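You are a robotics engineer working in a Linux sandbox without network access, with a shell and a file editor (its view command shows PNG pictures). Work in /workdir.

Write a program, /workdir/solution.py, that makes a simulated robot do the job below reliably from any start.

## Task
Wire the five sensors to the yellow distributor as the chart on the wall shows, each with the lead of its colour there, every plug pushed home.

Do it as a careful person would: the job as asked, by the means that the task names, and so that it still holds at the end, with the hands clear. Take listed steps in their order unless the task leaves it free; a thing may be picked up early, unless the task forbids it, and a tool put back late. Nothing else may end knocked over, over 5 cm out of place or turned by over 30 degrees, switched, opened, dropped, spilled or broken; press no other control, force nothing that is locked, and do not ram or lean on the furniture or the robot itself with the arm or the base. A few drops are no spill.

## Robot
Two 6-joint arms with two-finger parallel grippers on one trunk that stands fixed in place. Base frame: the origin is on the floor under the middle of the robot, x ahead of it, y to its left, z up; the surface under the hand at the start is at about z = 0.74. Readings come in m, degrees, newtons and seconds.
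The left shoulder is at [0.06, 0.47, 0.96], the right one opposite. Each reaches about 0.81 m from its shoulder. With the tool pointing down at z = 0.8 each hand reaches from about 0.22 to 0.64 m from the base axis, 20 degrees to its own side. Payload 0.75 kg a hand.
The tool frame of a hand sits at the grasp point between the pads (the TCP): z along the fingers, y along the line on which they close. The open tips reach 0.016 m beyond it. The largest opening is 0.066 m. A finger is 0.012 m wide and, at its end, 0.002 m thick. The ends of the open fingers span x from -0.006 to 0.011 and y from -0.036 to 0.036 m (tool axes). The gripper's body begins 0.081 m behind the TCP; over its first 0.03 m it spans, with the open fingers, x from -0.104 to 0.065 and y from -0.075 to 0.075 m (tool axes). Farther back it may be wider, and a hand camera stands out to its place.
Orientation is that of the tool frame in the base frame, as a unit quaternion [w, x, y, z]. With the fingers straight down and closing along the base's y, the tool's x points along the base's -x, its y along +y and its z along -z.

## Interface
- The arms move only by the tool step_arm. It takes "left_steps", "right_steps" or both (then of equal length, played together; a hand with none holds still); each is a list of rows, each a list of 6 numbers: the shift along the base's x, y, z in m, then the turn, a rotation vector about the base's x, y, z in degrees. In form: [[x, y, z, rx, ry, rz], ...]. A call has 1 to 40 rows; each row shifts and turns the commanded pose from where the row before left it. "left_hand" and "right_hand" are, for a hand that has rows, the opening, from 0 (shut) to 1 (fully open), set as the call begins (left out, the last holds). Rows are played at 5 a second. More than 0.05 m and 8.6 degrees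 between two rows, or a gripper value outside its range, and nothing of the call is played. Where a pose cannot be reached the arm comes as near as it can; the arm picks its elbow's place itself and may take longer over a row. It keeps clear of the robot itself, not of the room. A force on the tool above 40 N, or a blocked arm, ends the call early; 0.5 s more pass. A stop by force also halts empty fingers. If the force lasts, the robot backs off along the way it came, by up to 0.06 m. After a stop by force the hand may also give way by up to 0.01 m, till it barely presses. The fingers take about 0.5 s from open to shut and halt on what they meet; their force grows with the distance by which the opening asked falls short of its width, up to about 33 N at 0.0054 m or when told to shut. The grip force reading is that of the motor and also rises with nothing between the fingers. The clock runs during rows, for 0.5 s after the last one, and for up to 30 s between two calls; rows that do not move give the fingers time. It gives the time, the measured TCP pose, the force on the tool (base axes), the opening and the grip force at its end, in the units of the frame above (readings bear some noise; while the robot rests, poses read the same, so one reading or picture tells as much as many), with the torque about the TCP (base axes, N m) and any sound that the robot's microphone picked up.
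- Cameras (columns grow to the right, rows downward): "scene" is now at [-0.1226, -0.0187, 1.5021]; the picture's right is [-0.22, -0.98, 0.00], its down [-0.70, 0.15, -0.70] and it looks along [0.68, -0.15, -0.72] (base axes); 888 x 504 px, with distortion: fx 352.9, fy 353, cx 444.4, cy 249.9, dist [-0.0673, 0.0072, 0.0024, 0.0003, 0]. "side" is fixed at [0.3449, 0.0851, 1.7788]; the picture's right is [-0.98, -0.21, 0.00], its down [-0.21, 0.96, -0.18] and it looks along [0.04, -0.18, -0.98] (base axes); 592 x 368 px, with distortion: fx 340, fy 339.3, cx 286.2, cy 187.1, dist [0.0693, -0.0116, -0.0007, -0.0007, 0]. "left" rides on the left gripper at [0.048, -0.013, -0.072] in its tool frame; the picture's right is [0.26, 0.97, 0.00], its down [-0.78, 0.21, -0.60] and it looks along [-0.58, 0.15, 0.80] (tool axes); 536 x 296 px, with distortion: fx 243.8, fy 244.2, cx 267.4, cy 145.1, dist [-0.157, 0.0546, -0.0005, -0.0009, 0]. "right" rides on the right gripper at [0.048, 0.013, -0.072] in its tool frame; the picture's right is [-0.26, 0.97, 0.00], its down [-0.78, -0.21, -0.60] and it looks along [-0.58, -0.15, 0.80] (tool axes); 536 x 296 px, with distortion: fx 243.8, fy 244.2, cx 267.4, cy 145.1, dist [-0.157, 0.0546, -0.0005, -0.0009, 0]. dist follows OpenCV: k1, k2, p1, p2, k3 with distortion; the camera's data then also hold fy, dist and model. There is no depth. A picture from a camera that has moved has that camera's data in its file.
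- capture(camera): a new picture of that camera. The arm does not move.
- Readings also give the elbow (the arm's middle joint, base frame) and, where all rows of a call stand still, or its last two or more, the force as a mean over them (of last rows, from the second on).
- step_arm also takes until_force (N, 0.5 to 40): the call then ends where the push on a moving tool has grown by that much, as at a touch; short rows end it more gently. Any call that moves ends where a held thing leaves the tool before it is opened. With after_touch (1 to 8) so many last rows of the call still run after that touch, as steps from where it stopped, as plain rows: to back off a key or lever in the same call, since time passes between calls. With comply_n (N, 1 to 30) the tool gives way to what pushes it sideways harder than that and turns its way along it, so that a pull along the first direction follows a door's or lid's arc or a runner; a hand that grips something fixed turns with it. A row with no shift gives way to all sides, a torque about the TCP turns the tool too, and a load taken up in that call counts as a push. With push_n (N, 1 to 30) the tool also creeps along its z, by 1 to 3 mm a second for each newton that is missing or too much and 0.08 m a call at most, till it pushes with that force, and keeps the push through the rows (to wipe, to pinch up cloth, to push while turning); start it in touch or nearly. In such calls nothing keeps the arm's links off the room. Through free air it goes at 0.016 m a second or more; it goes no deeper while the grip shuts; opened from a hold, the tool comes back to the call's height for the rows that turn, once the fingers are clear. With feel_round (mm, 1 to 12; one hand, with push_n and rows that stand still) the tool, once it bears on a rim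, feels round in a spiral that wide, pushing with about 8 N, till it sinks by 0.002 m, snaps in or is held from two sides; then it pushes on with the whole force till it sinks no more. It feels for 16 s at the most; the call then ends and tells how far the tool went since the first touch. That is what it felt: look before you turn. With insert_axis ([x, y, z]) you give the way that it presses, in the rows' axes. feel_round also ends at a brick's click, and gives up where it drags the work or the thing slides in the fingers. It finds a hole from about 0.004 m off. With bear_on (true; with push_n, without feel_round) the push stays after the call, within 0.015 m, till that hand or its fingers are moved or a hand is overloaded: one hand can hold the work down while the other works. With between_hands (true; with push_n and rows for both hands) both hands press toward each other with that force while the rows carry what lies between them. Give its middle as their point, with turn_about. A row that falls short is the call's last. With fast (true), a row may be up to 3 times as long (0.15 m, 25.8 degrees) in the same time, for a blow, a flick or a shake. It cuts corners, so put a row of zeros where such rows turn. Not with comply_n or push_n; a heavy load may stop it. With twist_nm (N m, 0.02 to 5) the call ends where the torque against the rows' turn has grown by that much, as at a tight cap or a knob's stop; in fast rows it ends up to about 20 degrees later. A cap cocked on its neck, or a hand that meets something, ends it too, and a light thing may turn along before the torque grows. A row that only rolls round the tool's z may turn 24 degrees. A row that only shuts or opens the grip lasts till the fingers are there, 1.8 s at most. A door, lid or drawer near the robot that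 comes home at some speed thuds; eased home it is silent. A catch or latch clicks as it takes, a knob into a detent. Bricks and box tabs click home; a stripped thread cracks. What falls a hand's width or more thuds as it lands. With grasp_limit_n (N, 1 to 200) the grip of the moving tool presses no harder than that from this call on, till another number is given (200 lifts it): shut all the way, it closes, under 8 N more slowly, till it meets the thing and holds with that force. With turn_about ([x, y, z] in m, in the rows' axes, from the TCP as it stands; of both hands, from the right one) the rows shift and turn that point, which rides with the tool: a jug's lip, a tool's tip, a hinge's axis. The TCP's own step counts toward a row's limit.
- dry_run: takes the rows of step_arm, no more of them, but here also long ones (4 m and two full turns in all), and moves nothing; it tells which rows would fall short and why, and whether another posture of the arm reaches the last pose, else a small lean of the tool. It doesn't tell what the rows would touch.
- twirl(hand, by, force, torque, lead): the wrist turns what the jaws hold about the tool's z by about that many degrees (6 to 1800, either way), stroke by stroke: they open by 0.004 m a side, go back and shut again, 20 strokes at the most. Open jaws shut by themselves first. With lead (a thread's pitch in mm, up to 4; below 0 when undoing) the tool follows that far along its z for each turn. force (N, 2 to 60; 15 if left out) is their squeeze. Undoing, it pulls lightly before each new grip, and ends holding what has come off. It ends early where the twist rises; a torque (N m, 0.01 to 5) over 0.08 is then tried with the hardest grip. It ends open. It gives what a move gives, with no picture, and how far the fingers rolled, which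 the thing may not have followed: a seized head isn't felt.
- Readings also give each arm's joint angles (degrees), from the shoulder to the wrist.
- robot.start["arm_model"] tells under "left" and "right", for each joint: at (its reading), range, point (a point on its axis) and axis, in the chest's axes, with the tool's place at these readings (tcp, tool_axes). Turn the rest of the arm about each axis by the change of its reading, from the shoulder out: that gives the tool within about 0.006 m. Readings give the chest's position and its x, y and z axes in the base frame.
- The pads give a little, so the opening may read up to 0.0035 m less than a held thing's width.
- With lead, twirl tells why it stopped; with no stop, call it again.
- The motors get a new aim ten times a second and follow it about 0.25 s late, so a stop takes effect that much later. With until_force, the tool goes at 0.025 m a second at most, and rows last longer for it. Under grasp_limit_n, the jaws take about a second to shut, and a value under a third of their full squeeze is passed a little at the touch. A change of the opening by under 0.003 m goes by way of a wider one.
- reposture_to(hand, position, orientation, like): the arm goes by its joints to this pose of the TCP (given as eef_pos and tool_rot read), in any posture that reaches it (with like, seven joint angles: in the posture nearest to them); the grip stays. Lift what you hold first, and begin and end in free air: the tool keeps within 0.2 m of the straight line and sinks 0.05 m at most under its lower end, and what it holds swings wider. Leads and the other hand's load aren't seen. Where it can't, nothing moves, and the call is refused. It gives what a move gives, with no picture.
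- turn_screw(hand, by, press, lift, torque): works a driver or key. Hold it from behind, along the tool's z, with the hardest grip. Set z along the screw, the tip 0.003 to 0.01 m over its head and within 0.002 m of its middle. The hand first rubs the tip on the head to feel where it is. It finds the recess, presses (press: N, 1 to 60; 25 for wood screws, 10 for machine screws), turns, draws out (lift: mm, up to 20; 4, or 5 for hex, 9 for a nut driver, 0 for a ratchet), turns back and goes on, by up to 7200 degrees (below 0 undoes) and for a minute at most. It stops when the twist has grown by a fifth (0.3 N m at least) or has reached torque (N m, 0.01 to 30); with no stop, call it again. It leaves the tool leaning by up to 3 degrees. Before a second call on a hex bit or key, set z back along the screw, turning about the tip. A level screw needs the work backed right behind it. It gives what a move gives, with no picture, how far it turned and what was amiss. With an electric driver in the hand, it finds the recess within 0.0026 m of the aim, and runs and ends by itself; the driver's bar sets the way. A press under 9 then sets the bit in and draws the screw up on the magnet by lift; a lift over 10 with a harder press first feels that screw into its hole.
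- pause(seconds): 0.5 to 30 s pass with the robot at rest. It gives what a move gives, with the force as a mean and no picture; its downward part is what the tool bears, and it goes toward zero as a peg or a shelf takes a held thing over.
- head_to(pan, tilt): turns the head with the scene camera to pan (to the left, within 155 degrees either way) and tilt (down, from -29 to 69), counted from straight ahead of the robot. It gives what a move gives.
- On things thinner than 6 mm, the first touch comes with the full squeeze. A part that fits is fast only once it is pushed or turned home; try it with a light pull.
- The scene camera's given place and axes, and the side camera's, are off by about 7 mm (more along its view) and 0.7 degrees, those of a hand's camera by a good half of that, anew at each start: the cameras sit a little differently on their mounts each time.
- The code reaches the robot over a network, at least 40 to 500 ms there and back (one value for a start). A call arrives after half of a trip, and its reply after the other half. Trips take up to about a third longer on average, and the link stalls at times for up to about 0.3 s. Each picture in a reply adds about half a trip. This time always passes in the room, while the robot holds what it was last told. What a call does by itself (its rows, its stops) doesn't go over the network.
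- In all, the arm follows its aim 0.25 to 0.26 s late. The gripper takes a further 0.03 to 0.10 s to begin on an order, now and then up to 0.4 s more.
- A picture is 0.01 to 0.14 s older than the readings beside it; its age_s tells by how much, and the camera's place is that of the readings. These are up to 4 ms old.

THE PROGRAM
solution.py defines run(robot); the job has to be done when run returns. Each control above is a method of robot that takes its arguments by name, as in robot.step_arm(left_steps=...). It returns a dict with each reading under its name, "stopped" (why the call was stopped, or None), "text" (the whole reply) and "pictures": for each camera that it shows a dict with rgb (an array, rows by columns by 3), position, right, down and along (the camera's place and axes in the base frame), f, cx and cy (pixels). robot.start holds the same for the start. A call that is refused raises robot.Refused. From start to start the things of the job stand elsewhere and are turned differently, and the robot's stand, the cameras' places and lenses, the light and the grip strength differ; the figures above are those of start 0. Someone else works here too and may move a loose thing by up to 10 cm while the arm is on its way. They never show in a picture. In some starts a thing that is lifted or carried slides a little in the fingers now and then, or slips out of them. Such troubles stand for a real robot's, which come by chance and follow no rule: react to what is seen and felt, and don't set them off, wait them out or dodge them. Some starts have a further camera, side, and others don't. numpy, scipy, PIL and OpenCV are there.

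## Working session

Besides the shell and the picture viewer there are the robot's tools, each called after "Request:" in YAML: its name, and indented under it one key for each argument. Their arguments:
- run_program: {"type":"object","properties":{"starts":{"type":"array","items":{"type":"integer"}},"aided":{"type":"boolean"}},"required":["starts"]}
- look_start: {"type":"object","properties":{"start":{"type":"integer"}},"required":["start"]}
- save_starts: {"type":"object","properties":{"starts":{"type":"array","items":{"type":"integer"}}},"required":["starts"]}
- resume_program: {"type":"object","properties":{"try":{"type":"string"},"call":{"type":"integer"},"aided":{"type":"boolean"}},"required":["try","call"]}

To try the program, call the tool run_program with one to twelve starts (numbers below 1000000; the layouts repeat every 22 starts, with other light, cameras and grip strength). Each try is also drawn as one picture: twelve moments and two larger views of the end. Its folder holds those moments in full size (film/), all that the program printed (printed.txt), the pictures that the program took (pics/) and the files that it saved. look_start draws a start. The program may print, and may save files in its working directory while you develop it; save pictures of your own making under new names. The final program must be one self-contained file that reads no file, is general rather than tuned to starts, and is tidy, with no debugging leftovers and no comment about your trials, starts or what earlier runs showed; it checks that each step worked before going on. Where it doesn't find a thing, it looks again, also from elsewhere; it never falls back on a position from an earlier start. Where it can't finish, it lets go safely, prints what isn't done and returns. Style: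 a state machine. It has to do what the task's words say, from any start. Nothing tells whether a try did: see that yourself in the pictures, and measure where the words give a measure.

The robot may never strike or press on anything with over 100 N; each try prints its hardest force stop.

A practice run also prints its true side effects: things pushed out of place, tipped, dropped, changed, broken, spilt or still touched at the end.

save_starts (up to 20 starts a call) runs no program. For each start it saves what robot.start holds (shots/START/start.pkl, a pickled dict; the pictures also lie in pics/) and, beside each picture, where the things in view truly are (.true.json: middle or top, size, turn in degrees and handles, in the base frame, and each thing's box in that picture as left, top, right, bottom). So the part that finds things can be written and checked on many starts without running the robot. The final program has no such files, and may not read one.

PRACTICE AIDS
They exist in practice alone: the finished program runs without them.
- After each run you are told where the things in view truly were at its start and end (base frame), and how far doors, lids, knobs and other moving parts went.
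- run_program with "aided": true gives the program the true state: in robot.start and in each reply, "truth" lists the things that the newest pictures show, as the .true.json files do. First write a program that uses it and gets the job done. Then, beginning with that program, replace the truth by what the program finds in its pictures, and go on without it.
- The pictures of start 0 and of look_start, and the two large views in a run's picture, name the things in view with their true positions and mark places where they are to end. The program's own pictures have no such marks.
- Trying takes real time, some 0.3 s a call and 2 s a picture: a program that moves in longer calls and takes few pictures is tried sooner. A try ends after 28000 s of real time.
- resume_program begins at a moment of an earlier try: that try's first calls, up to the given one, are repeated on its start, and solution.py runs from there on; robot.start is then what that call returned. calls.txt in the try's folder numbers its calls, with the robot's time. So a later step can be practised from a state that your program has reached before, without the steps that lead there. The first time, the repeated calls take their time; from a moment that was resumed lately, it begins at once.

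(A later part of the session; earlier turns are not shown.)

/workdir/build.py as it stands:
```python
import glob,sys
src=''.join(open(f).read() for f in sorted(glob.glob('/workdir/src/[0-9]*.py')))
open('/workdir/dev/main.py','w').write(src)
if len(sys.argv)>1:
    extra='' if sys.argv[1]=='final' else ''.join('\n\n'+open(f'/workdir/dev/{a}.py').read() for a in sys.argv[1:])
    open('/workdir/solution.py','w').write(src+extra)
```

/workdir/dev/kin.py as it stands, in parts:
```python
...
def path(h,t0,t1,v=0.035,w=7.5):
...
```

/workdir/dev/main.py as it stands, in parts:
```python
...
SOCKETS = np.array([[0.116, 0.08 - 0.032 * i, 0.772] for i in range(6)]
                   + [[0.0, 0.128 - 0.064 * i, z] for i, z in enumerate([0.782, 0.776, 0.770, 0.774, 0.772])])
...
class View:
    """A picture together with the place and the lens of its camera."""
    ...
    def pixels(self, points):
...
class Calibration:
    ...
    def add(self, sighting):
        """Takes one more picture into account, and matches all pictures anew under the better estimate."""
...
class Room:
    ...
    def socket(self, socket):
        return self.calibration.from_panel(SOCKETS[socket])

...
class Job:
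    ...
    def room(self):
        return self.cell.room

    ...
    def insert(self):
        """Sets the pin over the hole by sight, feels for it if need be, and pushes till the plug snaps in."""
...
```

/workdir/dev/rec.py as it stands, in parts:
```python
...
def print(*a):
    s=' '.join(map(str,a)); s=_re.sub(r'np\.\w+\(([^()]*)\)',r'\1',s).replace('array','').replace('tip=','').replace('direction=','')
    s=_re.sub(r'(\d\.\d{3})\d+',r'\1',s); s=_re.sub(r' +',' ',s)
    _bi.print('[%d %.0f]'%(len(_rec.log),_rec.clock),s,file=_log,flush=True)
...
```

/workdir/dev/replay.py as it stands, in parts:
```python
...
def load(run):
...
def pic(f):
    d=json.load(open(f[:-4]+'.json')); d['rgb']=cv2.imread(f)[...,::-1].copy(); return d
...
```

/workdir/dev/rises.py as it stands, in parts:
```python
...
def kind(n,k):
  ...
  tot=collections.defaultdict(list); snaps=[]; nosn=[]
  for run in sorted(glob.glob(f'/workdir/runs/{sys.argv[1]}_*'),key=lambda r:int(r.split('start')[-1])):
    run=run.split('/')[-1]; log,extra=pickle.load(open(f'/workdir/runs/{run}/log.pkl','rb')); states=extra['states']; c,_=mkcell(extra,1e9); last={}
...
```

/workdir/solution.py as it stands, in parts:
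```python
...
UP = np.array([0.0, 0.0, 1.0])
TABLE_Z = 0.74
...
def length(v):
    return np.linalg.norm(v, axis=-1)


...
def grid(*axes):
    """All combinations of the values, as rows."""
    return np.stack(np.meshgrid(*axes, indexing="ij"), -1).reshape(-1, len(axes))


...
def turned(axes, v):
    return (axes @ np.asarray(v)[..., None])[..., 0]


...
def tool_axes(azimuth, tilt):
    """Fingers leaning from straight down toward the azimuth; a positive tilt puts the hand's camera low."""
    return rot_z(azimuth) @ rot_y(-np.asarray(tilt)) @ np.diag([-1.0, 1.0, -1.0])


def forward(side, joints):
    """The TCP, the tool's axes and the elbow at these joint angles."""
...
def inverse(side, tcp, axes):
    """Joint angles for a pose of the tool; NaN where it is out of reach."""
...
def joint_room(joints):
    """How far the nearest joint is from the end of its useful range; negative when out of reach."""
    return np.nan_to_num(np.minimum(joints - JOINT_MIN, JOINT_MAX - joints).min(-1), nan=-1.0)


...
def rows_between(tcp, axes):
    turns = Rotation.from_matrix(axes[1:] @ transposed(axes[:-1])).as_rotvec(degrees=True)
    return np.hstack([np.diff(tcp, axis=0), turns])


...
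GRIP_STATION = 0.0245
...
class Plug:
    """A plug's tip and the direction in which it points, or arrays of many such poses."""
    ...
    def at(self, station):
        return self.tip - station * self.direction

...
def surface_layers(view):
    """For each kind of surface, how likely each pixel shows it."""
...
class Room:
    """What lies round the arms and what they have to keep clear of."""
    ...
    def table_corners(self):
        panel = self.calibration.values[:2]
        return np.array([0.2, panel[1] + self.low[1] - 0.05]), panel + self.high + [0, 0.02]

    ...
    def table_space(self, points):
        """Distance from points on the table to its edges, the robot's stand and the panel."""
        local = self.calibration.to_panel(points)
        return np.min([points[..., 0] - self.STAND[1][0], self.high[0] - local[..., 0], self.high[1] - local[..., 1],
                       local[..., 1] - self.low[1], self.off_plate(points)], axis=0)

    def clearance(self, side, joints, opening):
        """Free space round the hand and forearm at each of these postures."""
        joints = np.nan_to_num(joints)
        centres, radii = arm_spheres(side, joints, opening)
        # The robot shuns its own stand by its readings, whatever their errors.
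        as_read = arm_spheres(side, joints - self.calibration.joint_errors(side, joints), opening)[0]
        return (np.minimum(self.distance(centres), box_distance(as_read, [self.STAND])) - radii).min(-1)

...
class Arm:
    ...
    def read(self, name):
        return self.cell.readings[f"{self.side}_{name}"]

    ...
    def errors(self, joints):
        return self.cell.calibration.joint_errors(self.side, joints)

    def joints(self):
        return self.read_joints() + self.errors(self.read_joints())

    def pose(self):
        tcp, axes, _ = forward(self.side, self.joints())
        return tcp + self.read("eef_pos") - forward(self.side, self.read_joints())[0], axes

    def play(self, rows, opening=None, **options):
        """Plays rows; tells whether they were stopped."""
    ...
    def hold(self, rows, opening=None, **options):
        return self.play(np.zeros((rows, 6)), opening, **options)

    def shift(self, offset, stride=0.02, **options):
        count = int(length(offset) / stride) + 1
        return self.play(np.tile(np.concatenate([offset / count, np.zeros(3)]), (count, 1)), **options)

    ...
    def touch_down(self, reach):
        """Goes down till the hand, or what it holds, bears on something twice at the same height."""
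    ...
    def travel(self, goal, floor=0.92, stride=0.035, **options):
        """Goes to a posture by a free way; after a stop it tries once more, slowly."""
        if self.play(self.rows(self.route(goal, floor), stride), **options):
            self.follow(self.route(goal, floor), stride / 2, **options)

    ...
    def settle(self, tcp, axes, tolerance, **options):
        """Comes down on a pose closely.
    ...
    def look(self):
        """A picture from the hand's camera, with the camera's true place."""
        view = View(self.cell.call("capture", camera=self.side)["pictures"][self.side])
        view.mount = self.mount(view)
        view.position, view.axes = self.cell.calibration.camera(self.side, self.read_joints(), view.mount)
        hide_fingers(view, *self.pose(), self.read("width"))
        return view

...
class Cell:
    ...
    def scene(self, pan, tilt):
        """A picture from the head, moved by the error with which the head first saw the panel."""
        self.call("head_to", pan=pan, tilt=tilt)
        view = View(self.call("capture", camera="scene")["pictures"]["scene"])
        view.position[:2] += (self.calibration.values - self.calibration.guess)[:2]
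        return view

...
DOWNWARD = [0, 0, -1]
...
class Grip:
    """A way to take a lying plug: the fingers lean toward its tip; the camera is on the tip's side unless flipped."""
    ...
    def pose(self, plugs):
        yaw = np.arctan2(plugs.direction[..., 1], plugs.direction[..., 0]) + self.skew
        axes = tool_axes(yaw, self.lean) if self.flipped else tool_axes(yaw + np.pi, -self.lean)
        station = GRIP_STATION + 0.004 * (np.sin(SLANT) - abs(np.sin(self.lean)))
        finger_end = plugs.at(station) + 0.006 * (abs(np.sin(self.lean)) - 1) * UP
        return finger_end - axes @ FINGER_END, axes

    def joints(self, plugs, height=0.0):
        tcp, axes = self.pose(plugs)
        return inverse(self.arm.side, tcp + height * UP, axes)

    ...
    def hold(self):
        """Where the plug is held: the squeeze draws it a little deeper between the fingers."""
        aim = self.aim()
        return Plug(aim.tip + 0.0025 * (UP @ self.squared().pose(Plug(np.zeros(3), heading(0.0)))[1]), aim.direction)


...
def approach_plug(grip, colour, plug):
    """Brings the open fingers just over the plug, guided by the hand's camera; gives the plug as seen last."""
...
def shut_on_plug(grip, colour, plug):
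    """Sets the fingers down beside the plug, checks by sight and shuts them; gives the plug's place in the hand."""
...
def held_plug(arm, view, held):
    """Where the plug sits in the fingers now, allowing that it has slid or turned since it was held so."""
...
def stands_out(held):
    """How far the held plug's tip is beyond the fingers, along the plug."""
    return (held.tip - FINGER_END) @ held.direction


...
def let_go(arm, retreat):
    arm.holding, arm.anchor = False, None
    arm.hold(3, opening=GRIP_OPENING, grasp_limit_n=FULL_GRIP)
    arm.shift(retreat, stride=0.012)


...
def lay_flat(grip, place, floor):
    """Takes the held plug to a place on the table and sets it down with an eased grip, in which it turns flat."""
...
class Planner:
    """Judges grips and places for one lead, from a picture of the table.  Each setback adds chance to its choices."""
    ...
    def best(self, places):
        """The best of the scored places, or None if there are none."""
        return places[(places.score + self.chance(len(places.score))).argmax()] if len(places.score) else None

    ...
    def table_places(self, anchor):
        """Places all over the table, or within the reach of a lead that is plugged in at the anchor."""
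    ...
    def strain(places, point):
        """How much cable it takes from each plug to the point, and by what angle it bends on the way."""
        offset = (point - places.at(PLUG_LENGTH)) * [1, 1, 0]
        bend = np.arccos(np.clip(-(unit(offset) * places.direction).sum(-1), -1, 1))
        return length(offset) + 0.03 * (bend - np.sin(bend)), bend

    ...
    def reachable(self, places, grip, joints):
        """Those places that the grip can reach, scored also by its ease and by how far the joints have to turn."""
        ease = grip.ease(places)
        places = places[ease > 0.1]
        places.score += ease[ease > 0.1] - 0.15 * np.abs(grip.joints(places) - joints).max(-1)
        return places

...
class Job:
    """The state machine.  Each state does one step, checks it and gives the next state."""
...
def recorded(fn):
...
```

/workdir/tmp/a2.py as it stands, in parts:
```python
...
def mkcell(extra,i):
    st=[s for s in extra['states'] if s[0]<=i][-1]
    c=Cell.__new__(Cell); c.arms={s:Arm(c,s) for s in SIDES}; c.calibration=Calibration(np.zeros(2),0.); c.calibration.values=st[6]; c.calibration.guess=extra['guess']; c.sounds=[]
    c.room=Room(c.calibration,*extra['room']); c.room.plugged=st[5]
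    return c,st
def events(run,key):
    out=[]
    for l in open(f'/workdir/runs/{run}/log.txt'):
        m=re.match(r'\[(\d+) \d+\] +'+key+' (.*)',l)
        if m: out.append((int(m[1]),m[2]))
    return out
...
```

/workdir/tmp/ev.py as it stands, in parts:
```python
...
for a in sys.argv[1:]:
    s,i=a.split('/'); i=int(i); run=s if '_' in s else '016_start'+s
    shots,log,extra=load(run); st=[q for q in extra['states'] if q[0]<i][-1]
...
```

View /workdir/tmp/v.png

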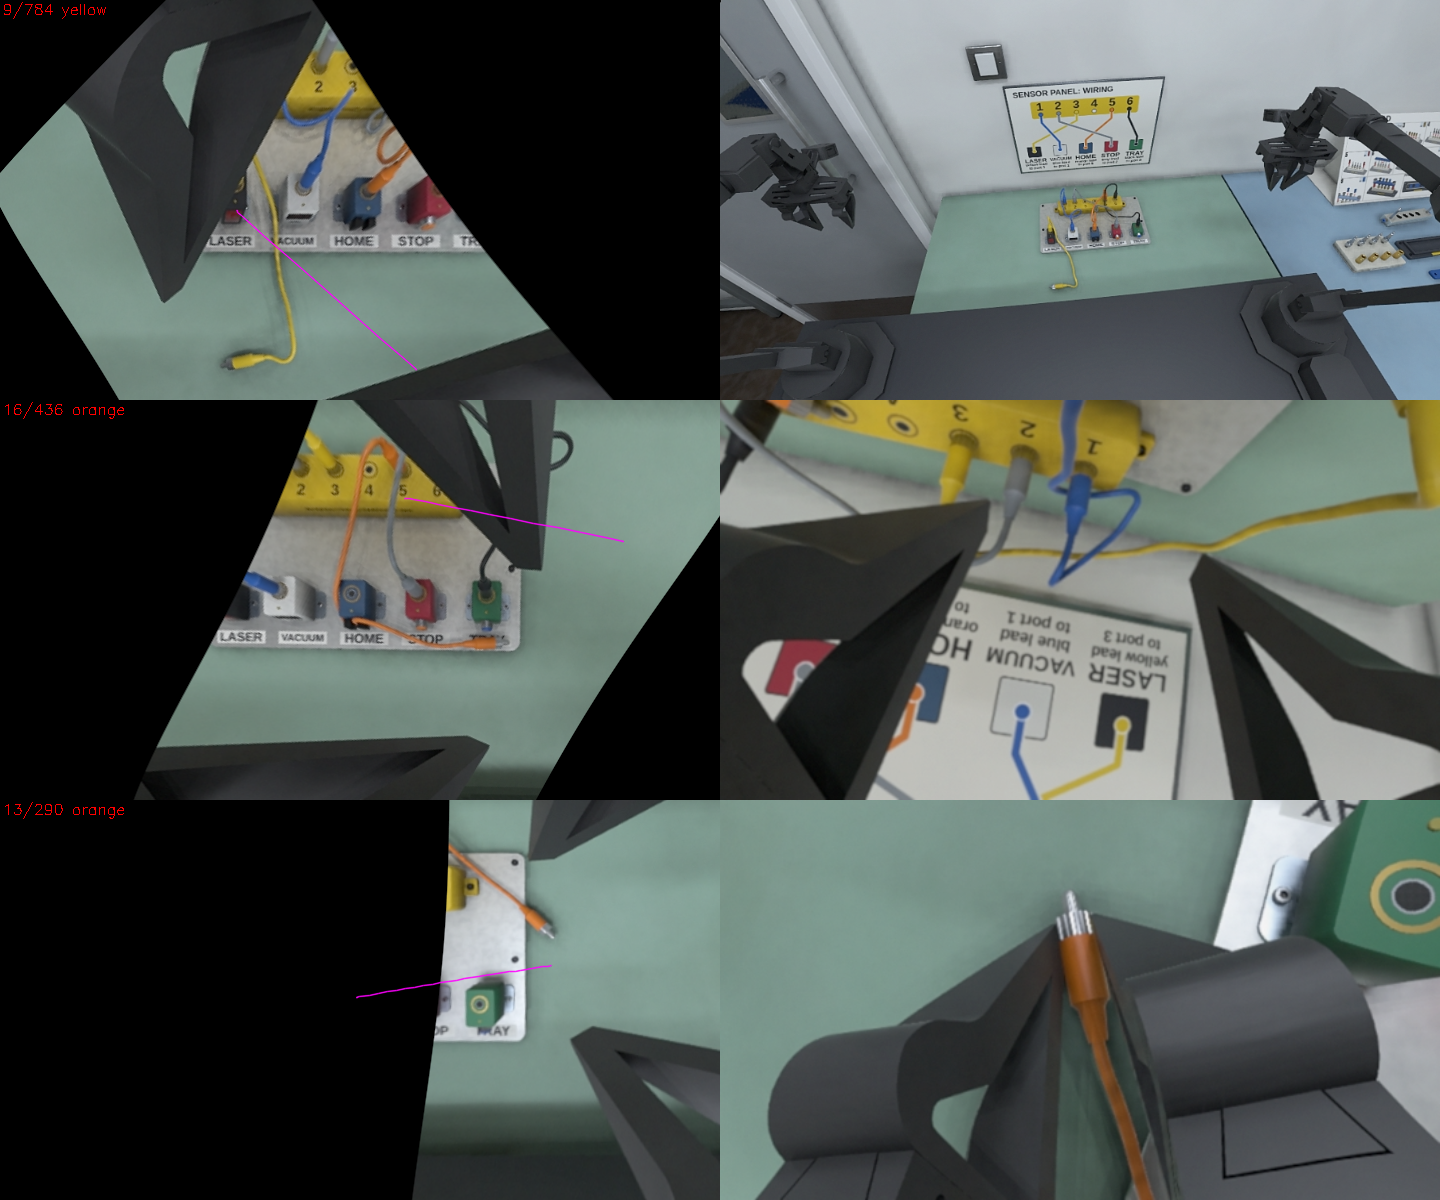

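```bash
cd /workdir; export OMP_NUM_THREADS=1; python - <<'E'
import pickle,glob,collections,numpy as np
W={'yellow':(6,2),'blue':(7,0),'orange':(8,4),'grey':(9,1),'black':(10,5)}
out=collections.defaultdict(list)
for run in sorted(glob.glob('/workdir/runs/016_*')):
    log,extra=pickle.load(open(run+'/log.pkl','rb')); seen=set()
    for st in extra['states']:
        if st[1] in('find',):
            tr=log[st[0]-1][2].get('truth') or []
            for c,(a,b) in W.items():
                t=[t for t in tr if t['name']==c+' lead']
                if a in st[5] and b in st[5] and c not in seen and t: seen.add(c); out[c].append(t[0]['top_z'])
for c,v in out.items(): print(c,sorted(v))
E
cat > tmp/ev2.py <<'E'
"ev2.py RUN/call ...: the last hand picture before the call and the one after"
import sys; sys.path.insert(0,'/workdir/tmp')
from a2 import *
ims=[]
for a in sys.argv[1:]:
    s,i=a.split('/'); i=int(i); run=s if '_' in s else '016_start'+s
    shots,log,extra=load(run)
    b=[x for x in shots if x['i']<=i]; st=[q for q in extra['states'] if q[0]<i and q[1]=='insert'][-1]
    h=[e for e in events(run,'hover') if e[0]<=i][-1]; print(a,st[2:6],h[1][-40:])
    for x in (b[-2],b[-1],next((x for x in shots if x['i']>i),shots[-1])):
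        im=cv2.imread(x['file'])
        if x['cam']=='scene':
            c,_=mkcell(extra,i); v=View(pic(x['file'])); p=v.pixels(c.room.socket(8)+[0.05,0,0]).astype(int); im=im[max(p[1]-50,0):p[1]+50,p[0]-90:p[0]+90]
        im=cv2.resize((255*(im/255)**.8).astype(np.uint8),(500,276),interpolation=cv2.INTER_CUBIC); cv2.putText(im,'%s %d'%(s,x['i']),(2,14),0,.5,(0,0,255)); ims.append(im)
cv2.imwrite('/workdir/tmp/v.png',np.vstack([np.hstack(ims[k:k+3]) for k in range(0,len(ims),3)]))
E
python tmp/ev2.py 4/110 8/434 6/385 14/134 14/473
```

```text
black [0.831, 0.833, 0.837, 0.837, 0.846, 0.851, 0.855, 0.865, 0.872, 0.895, 0.9]
grey [0.831, 0.835, 0.837, 0.837, 0.84, 0.842, 0.856, 0.856, 0.885, 0.906, 0.921]
yellow [0.84, 0.84, 0.84, 0.843, 0.849, 0.85, 0.856, 0.878, 0.913, 0.929]
orange [0.829, 0.831, 0.831, 0.833, 0.835, 0.837, 0.838, 0.839, 0.862, 0.913]
blue [0.833, 0.833, 0.833, 0.833, 0.84, 0.841, 0.854, 0.924, 0.929]
4/110 ('grey', 1, 9, {9: 'grey'}) 5 25.034] [0.801 0.004 0.599] 1.509 70.0
8/434 ('blue', 0, 7, {9: 'grey', 1: 'grey', 6: 'yellow', 2: 'yellow', 10: 'black', 5: 'black', 8: 'orange', 4: 'orange', 7: 'blue'}) 27.795] [0.76 0.017 0.65 ] 1.738 -14.999
6/385 ('blue', 0, None, {9: 'grey', 1: 'grey', 8: 'orange', 4: 'orange', 6: 'yellow', 2: 'yellow', 10: 'black', 5: 'black'}) 8.305] [0.789 0.006 0.614] 1.495 -14.999
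14/134 ('yellow', 2, 6, {6: 'yellow'}) 032 26.81 ] [0.846 0.01 0.533] 1.709 0.0
14/473 ('grey', 1, 9, {6: 'yellow', 2: 'yellow', 7: 'blue', 0: 'blue', 10: 'black', 5: 'black', 4: 'orange', 8: 'orange', 9: 'grey'}) 25.863] [0.853 0.005 0.522] 1.664 14.999
```

View /workdir/tmp/v.png

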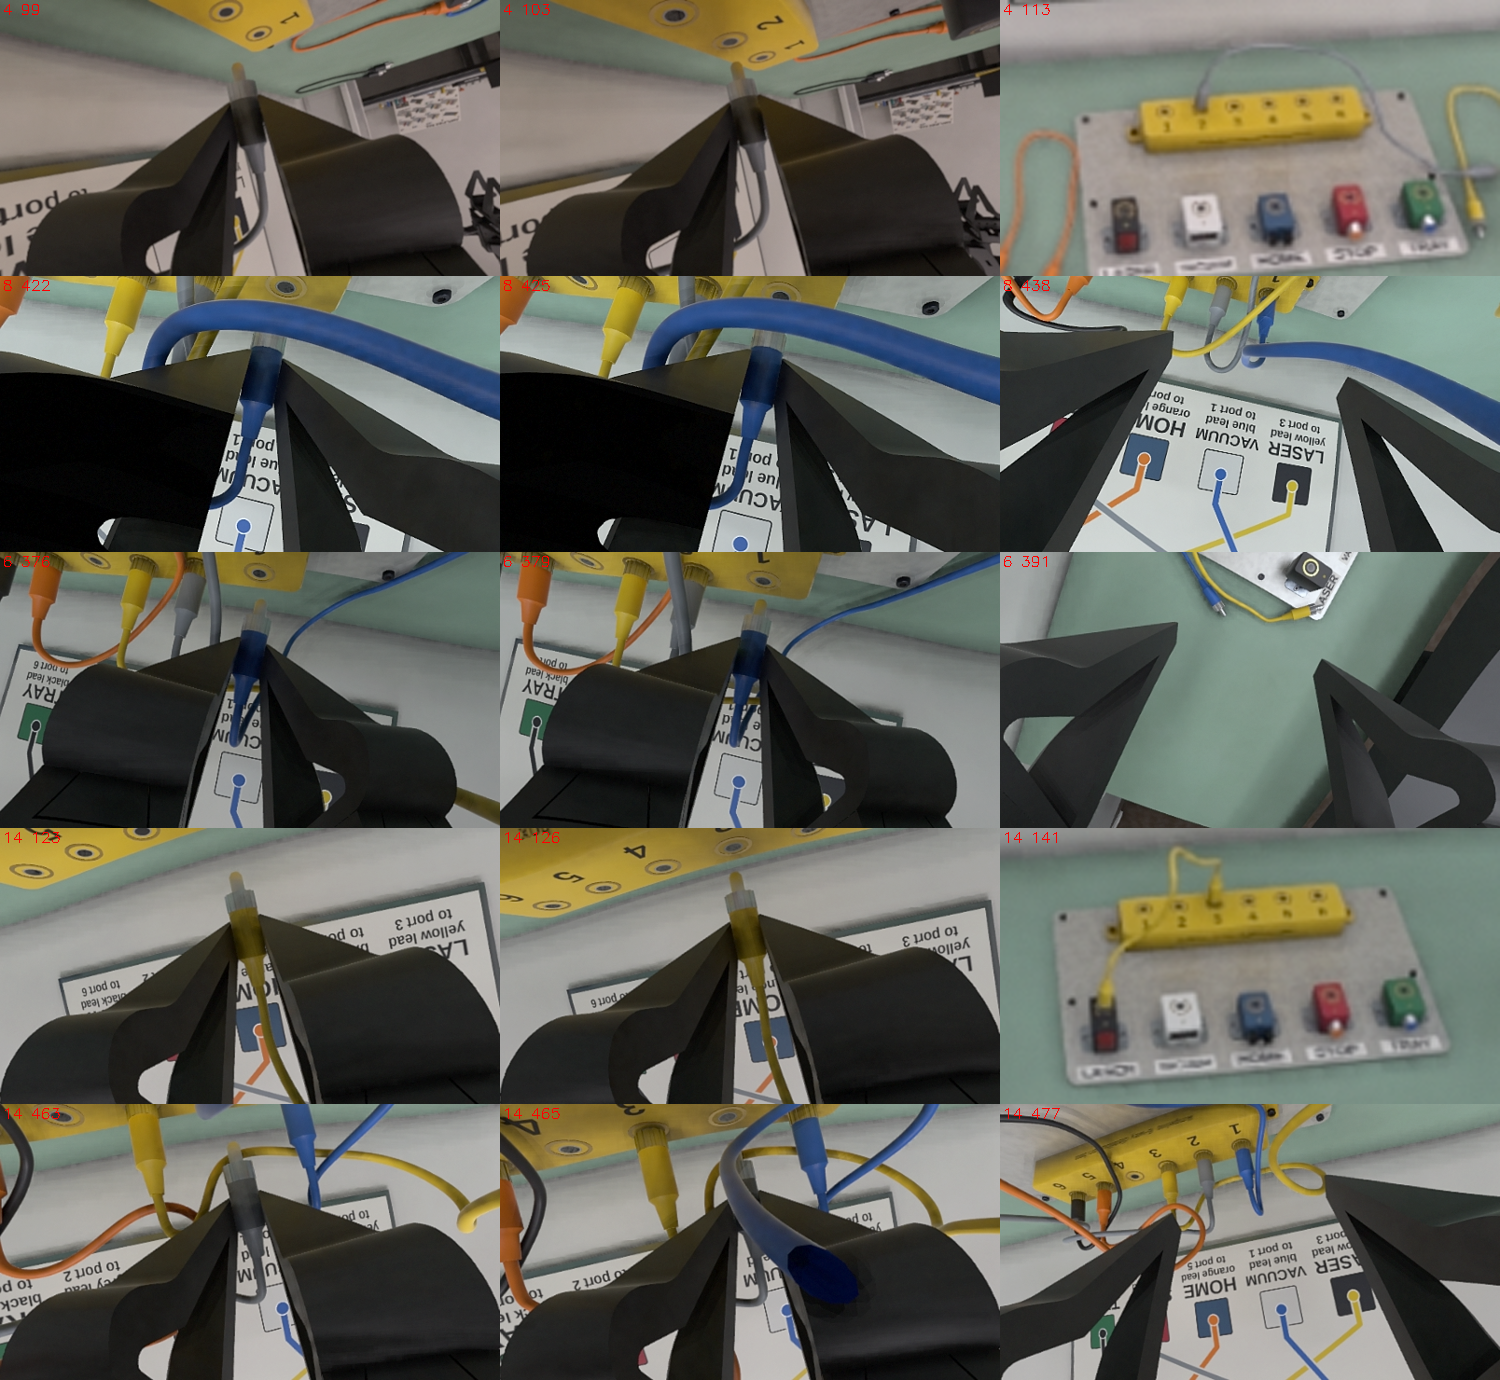

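```bash
cd /workdir; export OMP_NUM_THREADS=1; for s in 2 5 13 14; do echo "--- $s"; grep -n "take \|== reseat\|== carry\|== insert\|== release\|== hand_on" runs/016_start$s/log.txt | grep -v "== take" | head -9 | cut -c1-190; done; head -c 1500 runs/016_start13/calls.txt
```

```text
--- 2
10:[57 112] take right [42. 0.] False Plug(([ 0.241, -0.483, 0.744]), ([-0.855, -0.513, -0.081]), score=0.879) carry
15:[65 125] == carry grey 9 
18:[68 140] == insert grey 9 
26:[80 162] == release grey 9 
32:[86 174] take right [25.21 0. ] False Plug(([ 0.451, -0.427, 0.744]), ([ 0.031, -0.995, -0.092]), score=0.922) reseat
37:[95 196] == reseat grey 1 
42:[106 215] == carry grey 1 
44:[107 225] == insert grey 1 
53:[119 267] == release grey 1 
--- 5
10:[53 97] take right [42. 0.] False Plug(([ 0.397, -0.432, 0.745]), ([-0.833, 0.552, -0.024]), score=0.938) carry
15:[61 110] == carry grey 9 
18:[65 126] == insert grey 9 
27:[73 157] == release grey 9 
33:[79 167] take right [5.157 0. ] False Plug(([0.266, 0.009, 0.746]), ([-0.88 , 0.474, -0.007]), score=0.881) reseat
38:[88 182] == reseat grey 1 
43:[98 198] == carry grey 1 
45:[99 206] == insert grey 1 
54:[111 234] == release grey 1 
--- 13
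10:[53 103] take right [42. 0.] False Plug(([ 0.206, -0.21 , 0.739]), ([-0.954, -0.166, -0.251]), score=0.822) carry
15:[61 116] == carry yellow 6 
18:[64 131] == insert yellow 6 
27:[75 170] == release yellow 6 
28:[76 172]  > right hand out of reach, : row 1 (row 1: the arm can't take that pose from this posture; short by 0.0 m and 3.0 degrees)
34:[82 184] take left [25.21 0. ] False Plug(([0.342, 0.183, 0.745]), ([-0.275, 0.96 , -0.049]), score=0.829) reseat
39:[91 199] == reseat yellow 2 
43:[101 220] == carry yellow 2 
45:[102 229] == insert yellow 2 
--- 14
10:[53 96] take right [25.21 0. ] False Plug(([ 0.442, -0.574, 0.744]), ([-0.998, -0.008, -0.062]), score=0.916) reseat
15:[60 107] == reseat grey 9 
29:[77 137] take right [ 42. -14.324] False Plug(([ 0.251, -0.38 , 0.745]), ([-0.993, -0.115, -0.042]), score=0.911) carry
34:[84 148] == carry yellow 6 
37:[87 163] == insert yellow 6 
45:[96 182] == release yellow 6 
51:[102 192] take right [25.21 0. ] False Plug(([ 0.317, -0.205, 0.743]), ([-0.905, -0.416, -0.084]), score=0.892) reseat
56:[111 209] == reseat yellow 2 
61:[121 226] == carry yellow 2 
1 3.3 s step_arm
2 6.1 s step_arm
3 7.6 s head_to
4 7.9 s capture
5 11.3 s step_arm
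6 12.3 s step_arm
7 12.5 s capture
8 16.6 s step_arm
9 17.6 s step_arm
10 17.9 s capture
11 23.4 s step_arm
12 24.3 s step_arm
13 24.6 s capture
14 27.9 s step_arm
15 28.9 s step_arm
16 29.1 s capture
17 35.3 s step_arm
18 36.3 s step_arm
19 36.6 s capture
20 44.1 s step_arm
21 45.1 s step_arm
22 45.4 s capture
23 48.0 s step_arm
24 49.0 s step_arm
25 49.2 s capture
26 54.0 s step_arm
27 58.2 s step_arm
28 59.1 s step_arm
29 59.3 s capture
30 61.8 s step_arm
31 62.8 s step_arm
32 63.0 s capture
33 65.5 s step_arm
34 66.4 s step_arm
35 66.7 s capture
36 69.9 s step_arm
37 70.9 s step_arm
38 71.2 s capture
39 76.2 s step_arm
40 77.2 s step_arm
41 77.5 s capture
42 84.5 s step_arm
43 85.5 s step_arm
44 85.7 s capture
45 89.2 s step_arm
46 90.2 s step_arm
47 90.5 s capture
48 95.8 s step_arm
49 97.0 s head_to
50 97.3 s capture
51 102.2 s step_arm
52 103.2 s step_arm
53 103.4 s capture
54 106.5 s step_arm
55 106.8 s capture
56 109.2 s step_arm
57 111.1 s step_arm
58 112.9 s step_arm
59 114.2 s step_arm
60 114.4 s capture
61 116.5 s step_arm
62 125.1 s step_arm
63 127.0 s step_arm
64 131.2 s step_arm
65 131.4 s capture
66 134.1 s step_arm
67 135.9 s step_arm
68 136.2 s capture
69 138.6 s step_arm
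70 140.4 s step_arm
71 142.2 s step_arm
72 144.0 s step_arm
73 145.8 s step_arm
74 152.4 s step_arm
75 170.2 s step_arm
76 171.8 s step_arm
77 173.3 s step_arm
78 174.7 s step_arm
79 179.7 s step_arm
80 182
```

```bash
cd /workdir; export OMP_NUM_THREADS=1; cat > dev/mkexp.py <<'E'
"mkexp.py RUN CALL EXP: builds solution.py = src + rec + restore(state of RUN at CALL) + dev/EXP.py"
import sys,pickle,subprocess,numpy as np
run,call,exp=sys.argv[1],int(sys.argv[2]),sys.argv[3]
log,extra=pickle.load(open(f'/workdir/runs/{run}/log.pkl','rb'))
st=[s for s in extra['states'] if s[0]<=call][-1]
L=lambda a:np.asarray(a).tolist()
open('/workdir/dev/_state.py','w').write(f'''
def restore(robot):
    job=Job(robot); c=job.cell
    c.calibration.values=np.array({L(st[6])}); c.calibration.guess=np.array({L(extra['guess'])}); c.calibration.agreeing=lambda side:7
    room=[np.array(a) for a in {L(extra['room'])}]
    c.room=Room(c.calibration,*room); c.room.plugged={st[5]}
    job.wiring={{'yellow':(6,2),'blue':(7,0),'orange':(8,4),'grey':(9,1),'black':(10,5)}}
    job.colour,job.socket,job.anchor={st[2]!r},{st[3]},{st[4]}
    job.held={'None' if not st[7] else 'Plug(np.array(%s),np.array(%s))'%(L(st[7][0]),L(st[7][1]))}
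    _rec.extra['states']=[(0,'x',None,None,None,dict(c.room.plugged),c.calibration.values,None)]; _rec.extra['room']=room; _rec.extra['guess']=c.calibration.guess
    return job
def tr(tag,colour=''):
    print(tag,[(t['name'][:3],t['centre'],t.get('tilt'),t.get('yaw')) for t in _rec.truth if colour+' plug' in t['name'] and (colour or t['centre'][2]>0.76)])
''')
subprocess.run(['python','/workdir/build.py','rec','_state',exp]); print(st[:6])
E
cat > dev/exp3.py <<'E'
def vault_pose(tip,az,t,p,held_r,grip_pt):
    axes=tool_axes(az,t); d=tool_axes(az,p)[...,2]
    return tip-held_r*d-turned(axes,grip_pt),axes
def exp(robot):
    job=restore(robot); c=job.cell; R=c.arms['right']; R.holding=True; held=job.held
    R.anchor=c.room.socket(9)+0.037*UP
    print(held, c.room.socket(9))
    R.shift(0.04*UP)
    for variant,(t0max,limit,push) in enumerate([(58,200,5),(58,10,5),(50,200,None),(50,10,None)]):
        held=held_plug(R,R.look(),held); h=np.arctan2(held.direction[0],held.direction[2])
        r=(held.tip[2]-0.012)/held.direction[2] if h<1.0 else GRIP_STATION
        gp=held.at(r); t0=min(np.radians(t0max),h+0.1); t1=np.radians(20)
        print('variant',variant,'held',held.tip*1e3,np.degrees(h),r,gp*1e3)
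        low,high=c.room.table_corners()
        o=grid(np.arange(0.25,high[0],0.02),np.arange(low[1],high[1],0.02),np.radians(range(-120,121,15)))
        tips=np.c_[o[:,:2],np.full(len(o),TABLE_Z)]
        ok=(c.room.table_space(tips)>0.025)&(length(tips-c.room.socket(9))<0.17); o,tips=o[ok],tips[ok]
        J=np.stack([inverse('right',*vault_pose(tips,o[:,2],t,p,r,gp)) for t,p in((t0,t0-h),(t0,0.),(t1,0.))])
        sc=np.minimum(joint_room(J).min(0)/0.3,c.room.clearance('right',J,0.012).min(0)/0.012).clip(-1,1)-0.1*np.nan_to_num(np.abs(J[0]-R.joints()).max(-1))
        k=sc.argmax(); tip,az=tips[k],o[k,2]; print('place',tip,np.degrees(az),sc[k])
        tcp,axes=vault_pose(tip,az,t0,t0-h,r,gp)
        R.travel(inverse('right',tcp+0.035*UP,axes),floor=0.84,stride=0.025); R.settle(tcp+0.012*UP,axes,0.004)
        R.touch_down(0.03); print('touch',(R.pose()[0]-tcp)*1e3); R.look(); tr('down','grey')
        if limit<200: R.hold(3,grasp_limit_n=limit)
        stages=[(t0,t0-h),(t0,0.05),(t1,0.05)]
        for a,b in zip(stages,stages[1:]):
            n=int(max(abs(a[0]-b[0]),abs(a[1]-b[1]))/0.06)+2
            T,P=np.linspace(a,b,n).T
            tc,ax=vault_pose(tip,np.full(n,az),T,P,r,gp); W=inverse('right',tc,ax)
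            rows=rows_between(*forward('right',W-R.errors(W))[:2]); before=R.pose()[0]
            if push: R.play(np.concatenate([np.zeros((3,6)),rows]),push_n=push,insert_axis=DOWNWARD)
            else:
                if a is stages[0]: rows[0,2]-=0.004
                R.play(rows)
            print('moved',(R.pose()[0]-before)*1e3,'wanted',(tc[-1]-tc[0])*1e3,R.read('contact_force'),R.read('width')); R.look(); tr('stage','grey')
        R.hold(3,opening=0.0,grasp_limit_n=200); R.shift(0.03*UP)
        d=tool_axes(0.,t1)[...,2]*0+np.array([np.sin(t1),0,np.cos(t1)])
        held=held_plug(R,R.look(),Plug(gp+r*d,d)); print('after',held.tip*1e3,np.degrees(np.arctan2(held.direction[0],held.direction[2])),held.score,stands_out(held)); tr('lifted','grey')
        # back to a flat hold
        g=Grip(R,(0.09,0.44,0.44,0.44)[variant]); view=c.scene(-6,48); pl=Planner(c,view,surface_layers(view),'grey',0)
        places=pl.reachable(pl.table_places(9),g,R.joints()); need,bend=pl.strain(places,c.room.socket(9)); places.score-=0.4*bend; place=pl.best(places[need<0.19])
        lay_flat(g,place,0.84); let_go(R,0.04*UP)
        plug=approach_plug(g,'grey',place); held=shut_on_plug(g,'grey',plug); R.anchor=c.room.socket(9)+0.037*UP; R.shift(0.04*UP)
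run=recorded(exp)
E
python dev/mkexp.py 016_start5 88 exp3; python -c "import ast;ast.parse(open('solution.py').read())"
```

```text
(88, 'reseat', 'grey', 1, 9, {9: 'grey'})
```

Request:
resume_program:
  try: "016_start5"
  call: 88
  aided: true

```text
start 5: the program ran to its end; ended at 381 s after 134 calls; force stops 0; side effects: wp grey lead b is still touched; picture: runs/017_start5/film.png
truly, at the start (base frame, m): yellow lead middle [0.325, -0.214, 0.747]; yellow plug middle [0.263, -0.161, 0.746], turned -62.0 degrees; yellow plug middle [0.285, -0.202, 0.746], turned -62.0 degrees; blue lead middle [0.458, 0.242, 0.743]; blue plug middle [0.359, 0.256, 0.746], turned -85.0 degrees; blue plug middle [0.363, 0.21, 0.746], turned -85.0 degrees; orange lead middle [0.434, 0.133, 0.743]; orange plug middle [0.338, 0.161, 0.746], turned -93.0 degrees; orange plug middle [0.336, 0.115, 0.746], turned -93.0 degrees; grey lead middle [0.475, -0.519, 0.743]; grey plug middle [0.407, -0.446, 0.746], turned -124.0 degrees; grey plug middle [0.382, -0.484, 0.746], turned -124.0 degrees; black lead middle [0.327, 0.219, 0.743]; black plug middle [0.239, 0.268, 0.746], turned -106.0 degrees; black plug middle [0.227, 0.223, 0.746], turned -106.0 degrees
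truly, at the end (base frame, m): yellow lead middle [0.325, -0.214, 0.747]; yellow plug middle [0.263, -0.161, 0.746], turned -63.0 degrees; yellow plug middle [0.284, -0.202, 0.746], turned -62.0 degrees; blue lead middle [0.458, 0.242, 0.743]; blue plug middle [0.359, 0.256, 0.746], turned -85.0 degrees; blue plug middle [0.363, 0.21, 0.746], turned -85.0 degrees; orange lead middle [0.434, 0.133, 0.743]; orange plug middle [0.338, 0.161, 0.746], turned -93.0 degrees; orange plug middle [0.336, 0.115, 0.746], turned -93.0 degrees; grey lead middle [0.317, -0.186, 0.778]; grey plug middle [0.369, -0.154, 0.787], turned -90.0 degrees; grey plug middle [0.325, -0.298, 0.784], turned -113.0 degrees; black lead middle [0.327, 0.219, 0.743]; black plug middle [0.239, 0.268, 0.746], turned -106.0 degrees; black plug middle [0.227, 0.223, 0.746], turned -106.0 degrees
```

```bash
cd /workdir; cut -c1-220 runs/017_start5/log.txt | grep -v "near\|width\|eased"
```

```text
[0 0] Plug(([ 0.027, -0. , 0.018]), ([0.923, 0. , 0.384]), score=0.0) [ 0.375 -0.154 0.773]
[2 183] variant 0 held [25.667 -0.021 17.74 ] 64.223 0.024 [ 3.612 -0.614 7.089]
[2 183] place [ 0.45 -0.288 0.74 ] 105.000 0.580
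[6 198] touch [-4.671 0.445 -1.519]
[7 198] down [('gre', [0.369, -0.154, 0.787], 1, -90.0), ('gre', [0.437, -0.288, 0.763], 11, 159.0)]
[8 200] moved [ 0.103 0.571 -0.261] wanted [ 1.004 -3.748 0.114] [-5.3, 1.7, 8.0] 0.010
[9 200] stage [('gre', [0.369, -0.154, 0.787], 1, -90.0), ('gre', [0.437, -0.287, 0.763], 12, 157.0)]
[10 203] moved [ 0.056 9.804 -6.91 ] wanted [-1.312 4.895 1.077] [0.9, 3.6, 5.9] 0.010
[11 203] stage [('gre', [0.369, -0.154, 0.787], 1, -90.0), ('gre', [0.438, -0.283, 0.756], 50, 167.0)]
[14 206] after [28.499 0.27 14.85 ] 68.369 1.073 0.026
[14 206] lifted [('gre', [0.369, -0.154, 0.787], 1, -90.0), ('gre', [0.438, -0.291, 0.775], 50, 167.0)]
[32 231] grip error [0.286 0.169 1.063] 0.699 -6.178
[35 234] variant 1 held [25.795 -0.509 17.317] 79.778 0.024 [ 1.687 -0.113 12.969]
[35 234] place [ 0.45 -0.288 0.74 ] 105.000 0.826
[39 245] touch [-3.778 -0.265 -3.297]
[40 245] down [('gre', [0.369, -0.154, 0.787], 1, -90.0), ('gre', [0.437, -0.284, 0.761], 27, -28.0)]
[42 249] moved [ 0.016 0.236 -0.666] wanted [ 2.67 -9.963 1.718] [-6.6, 4.1, 8.2] 0.011
[43 249] stage [('gre', [0.369, -0.154, 0.787], 1, -90.0), ('gre', [0.437, -0.284, 0.761], 29, -27.0)]
[44 253] moved [ 1.384 6.342 -10.149] wanted [-1.877 7.007 4.461] [2.3, 3.2, 7.7] 0.011
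[45 253] stage [('gre', [0.369, -0.154, 0.787], 1, -90.0), ('gre', [0.44, -0.283, 0.749], 78, 2.0)]
[48 256] after [10.692 2.689 27.022] 6.404 1.007 0.012
[48 256] lifted [('gre', [0.369, -0.154, 0.787], 1, -90.0), ('gre', [0.438, -0.293, 0.766], 79, 3.0)]
[64 279] grip error [-0.231 0.849 -3.903] 0.201 -7.604
[67 283] variant 2 held [24.094 -0.516 24.079] 60.112 0.024 [ 2.854 -0.223 11.872]
[67 283] place [ 0.47 -0.288 0.74 ] 105.000 0.831
[72 295] touch [-0.657 0.901 -2.914]
[73 295] down [('gre', [0.369, -0.154, 0.787], 1, -90.0), ('gre', [0.461, -0.285, 0.763], 13, -27.0)]
[74 297] moved [-0.292 -0.314 0.098] wanted [ 1.43 -5.338 0.35 ] [-4.7, 1.2, 3.9] 0.010
[75 297] stage [('gre', [0.369, -0.154, 0.787], 1, -90.0), ('gre', [0.46, -0.286, 0.763], 13, -27.0)]
[76 300] moved [-0.428 2.767 -3.093] wanted [-1.522 5.681 2.315] [5.5, 0.9, -0.5] 0.010
[77 300] stage [('gre', [0.369, -0.154, 0.787], 1, -90.0), ('gre', [0.461, -0.288, 0.758], 43, -18.0)]
[80 302] after [25.454 0.998 21.869] 62.382 1.091 0.025
[80 302] lifted [('gre', [0.369, -0.154, 0.787], 1, -90.0), ('gre', [0.46, -0.29, 0.782], 43, -18.0)]
[97 326] grip error [ 0.253 -0.448 -4.666] 0.565 -16.150
[100 330] variant 3 held [24.018 -0.41 24.212] 52.806 0.020 [ 7.925 -0.174 12. ]
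[100 330] place [ 0.27 -0.028 0.74 ] 119.999 0.834
[105 343] touch [-1.368 0.945 -1.142]
[106 343] down [('gre', [0.369, -0.154, 0.787], 1, -90.0), ('gre', [0.263, -0.025, 0.764], 2, 30.0)]
[108 345] moved [ 0.122 -0.004 0.01 ] wanted [ 0.999 -1.731 -0.001] [-2.2, -2.5, 4.7] 0.011
[109 345] stage [('gre', [0.369, -0.154, 0.787], 1, -90.0), ('gre', [0.263, -0.026, 0.764], 2, 30.0)]
[110 348] moved [ 0.665 0.683 -1.704] wanted [-3.721 6.444 0.202] [-3.7, -8.4, 2.5] 0.011
[111 348] stage [('gre', [0.369, -0.154, 0.787], 1, -90.0), ('gre', [0.266, -0.03, 0.761], 32, 30.0)]
[114 350] after [24.082 0.844 23.384] 51.213 1.261 0.023
[114 350] lifted [('gre', [0.369, -0.154, 0.787], 1, -90.0), ('gre', [0.265, -0.033, 0.778], 33, 30.0)]
[132 378] grip error [-2.58 0.527 -3.179] 0.649 -3.648
[134 381] END
[134 381] wall 279 cpu 13
```

```bash
cd /workdir; export OMP_NUM_THREADS=1; cat > tmp/p1.py <<'E'
import sys; sys.path.insert(0,'/workdir/tmp'); sys.path.insert(0,'/workdir/dev')
from a2 import *
from rises import kind
import collections
seqs=collections.Counter(); ex=collections.defaultdict(list)
for run in sorted(glob.glob(f'/workdir/runs/{sys.argv[1]}_*')):
    log,extra=pickle.load(open(run+'/log.pkl','rb')); S=extra['states']; c,_=mkcell(extra,1e9)
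    for a,b in zip(S,S[1:]):
        if a[1]!='insert': continue
        seq=[]
        for i in range(a[0],b[0]+(1 if b[1]=='release' else 0)):
            n,k,r=log[i]; kd=kind(n,k)
            if kd in('touch','feel8','feel18','push','grip0.4'):
                ps=[x for x in r.get('truth') or [] if x['name']==a[2]+' plug' and length(np.array(x['centre'])-c.room.socket(a[3])-0.015*UP)<0.02]
                h=round((ps[0]['centre'][2]-SOCKETS[a[3],2])*1e3) if ps else 99
                dt=r['clock']-[x[2]['clock'] for x in log[:i] if 'clock' in x[2]][-1]
                seq.append('%s:%s%s%s'%(kd.replace('grip0.4','open'),'rim' if h>21 else h,'*' if 'snap' in str(r.get('heard')) else '','L' if dt>12 else ''))
        seqs[' '.join(seq)]+=1; ex[' '.join(seq)].append('%s/%d'%(run.split('start')[1],a[0]))
for s,n in sorted(seqs.items(),key=lambda x:-x[1]): print(n,s[:170],ex[s][0])
E
python tmp/p1.py 016
```

```text
21 touch:19 feel18:13* open:13 10/148
19  11/489
15 touch:20 feel18:13* open:13 10/280
8 touch:rim feel8:14* feel18:13L open:13 10/176
7 touch:rim feel8:13* open:13 10/242
6 touch:21 feel8:14* feel18:13L open:13 10/200
5 touch:rim feel8:15* feel18:13L open:13 10/360
5 touch:21 feel8:13* open:13 4/563
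4 touch:20 feel8:14* feel18:13L open:13 10/569
4 touch:rim feel8:14* open:14 11/64
4 touch:21 feel8:14* feel18:14L open:14 13/354
4 touch:20 feel8:14* feel18:14L open:14 14/122
3 touch:21 feel8:15* feel18:13L open:13 10/414
3 touch:21 feel8:14* open:14 11/275
3 touch:rim feel8:15 feel18:13* open:13 11/727
3 touch:rim feel8:15 feel18:14* open:14 14/193
2 touch:20 feel8:14* feel18:13L open:14 13/64
2 touch:rim feel8:14*L feel18:13L open:13 13/156
2 touch:20 feel8:15 feel18:14* open:14 15/196
2 touch:21 feel8:15 feel18:13* open:13 15/375
1 touch:20 feel8:13* open:13 10/67
1 touch:rim feel8:13*L open:13 10/309
1 touch:rim feel8:16L feel18:16L touch:rim feel8:18 feel18:16L touch:rim feel8:16L feel18:13* open:13 11/103
1 touch:rim feel8:17 feel18:13* open:13 11/165
1 touch:rim feel8:18 feel18:14*L open:14 11/371
1 touch:21 feel8:16L feel18:15L touch:rim feel8:18L feel18:16L touch:rim feel8:18L feel18:14* open:14 11/410
1 touch:20 feel18:16L touch:rim feel8:16L feel18:16L 11/612
1 touch:21 feel8:17 feel18:14* open:14 11/765
1 touch:19 feel8:14* feel18:14L open:14 13/242
1 touch:21 feel8:14* feel18:13L open:14 13/391
1 touch:19 feel18:14*L open:15 13/450
1 touch:20 feel8:15* feel18:13L open:13 15/615
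1 touch:rim feel8:16L feel18:13* open:13 15/661
1 touch:21 feel18:13* open:13 16/71
1 touch:rim feel8:15 feel18:15* open:15 16/128
1 touch:20 feel18:16L touch:21 feel8:14* feel18:13L open:13 16/289
1 touch:20 feel8:14* open:14 16/598
1 touch:15 feel8:10 feel18:8L 16/670
1 touch:rim feel8:16 feel18:13* open:14 16/695
1 touch:rim feel8:16L feel18:14* open:14 2/446
1 touch:rim feel8:17L feel18:14* open:14 4/473
1 touch:rim feel8:14*L feel18:16L open:16 5/229
1 touch:18 feel18:13* open:13 5/368
1 touch:20 feel18:14* open:14 8/170
1 touch:rim feel8:14* feel18:14L open:14 8/390
1 touch:20 feel8:13* feel18:13L open:13 8/416
1 touch:rim feel8:13* feel18:13L open:13 9/108
1 touch:rim feel8:17 feel18:16L touch:rim feel8:13* open:13 9/168
1 touch:21 feel8:13* feel18:13L open:13 9/313
1 touch:rim feel8:14* feel18:13L open:14 9/563
1 touch:rim feel8:17L feel18:15 touch:21 feel8:15L feel18:15L touch:rim feel8:rimL 9/624
1 touch:rim feel8:16L feel18:15L touch:21 feel8:16L feel18:16L touch:rim feel18:rimL 9/717
```

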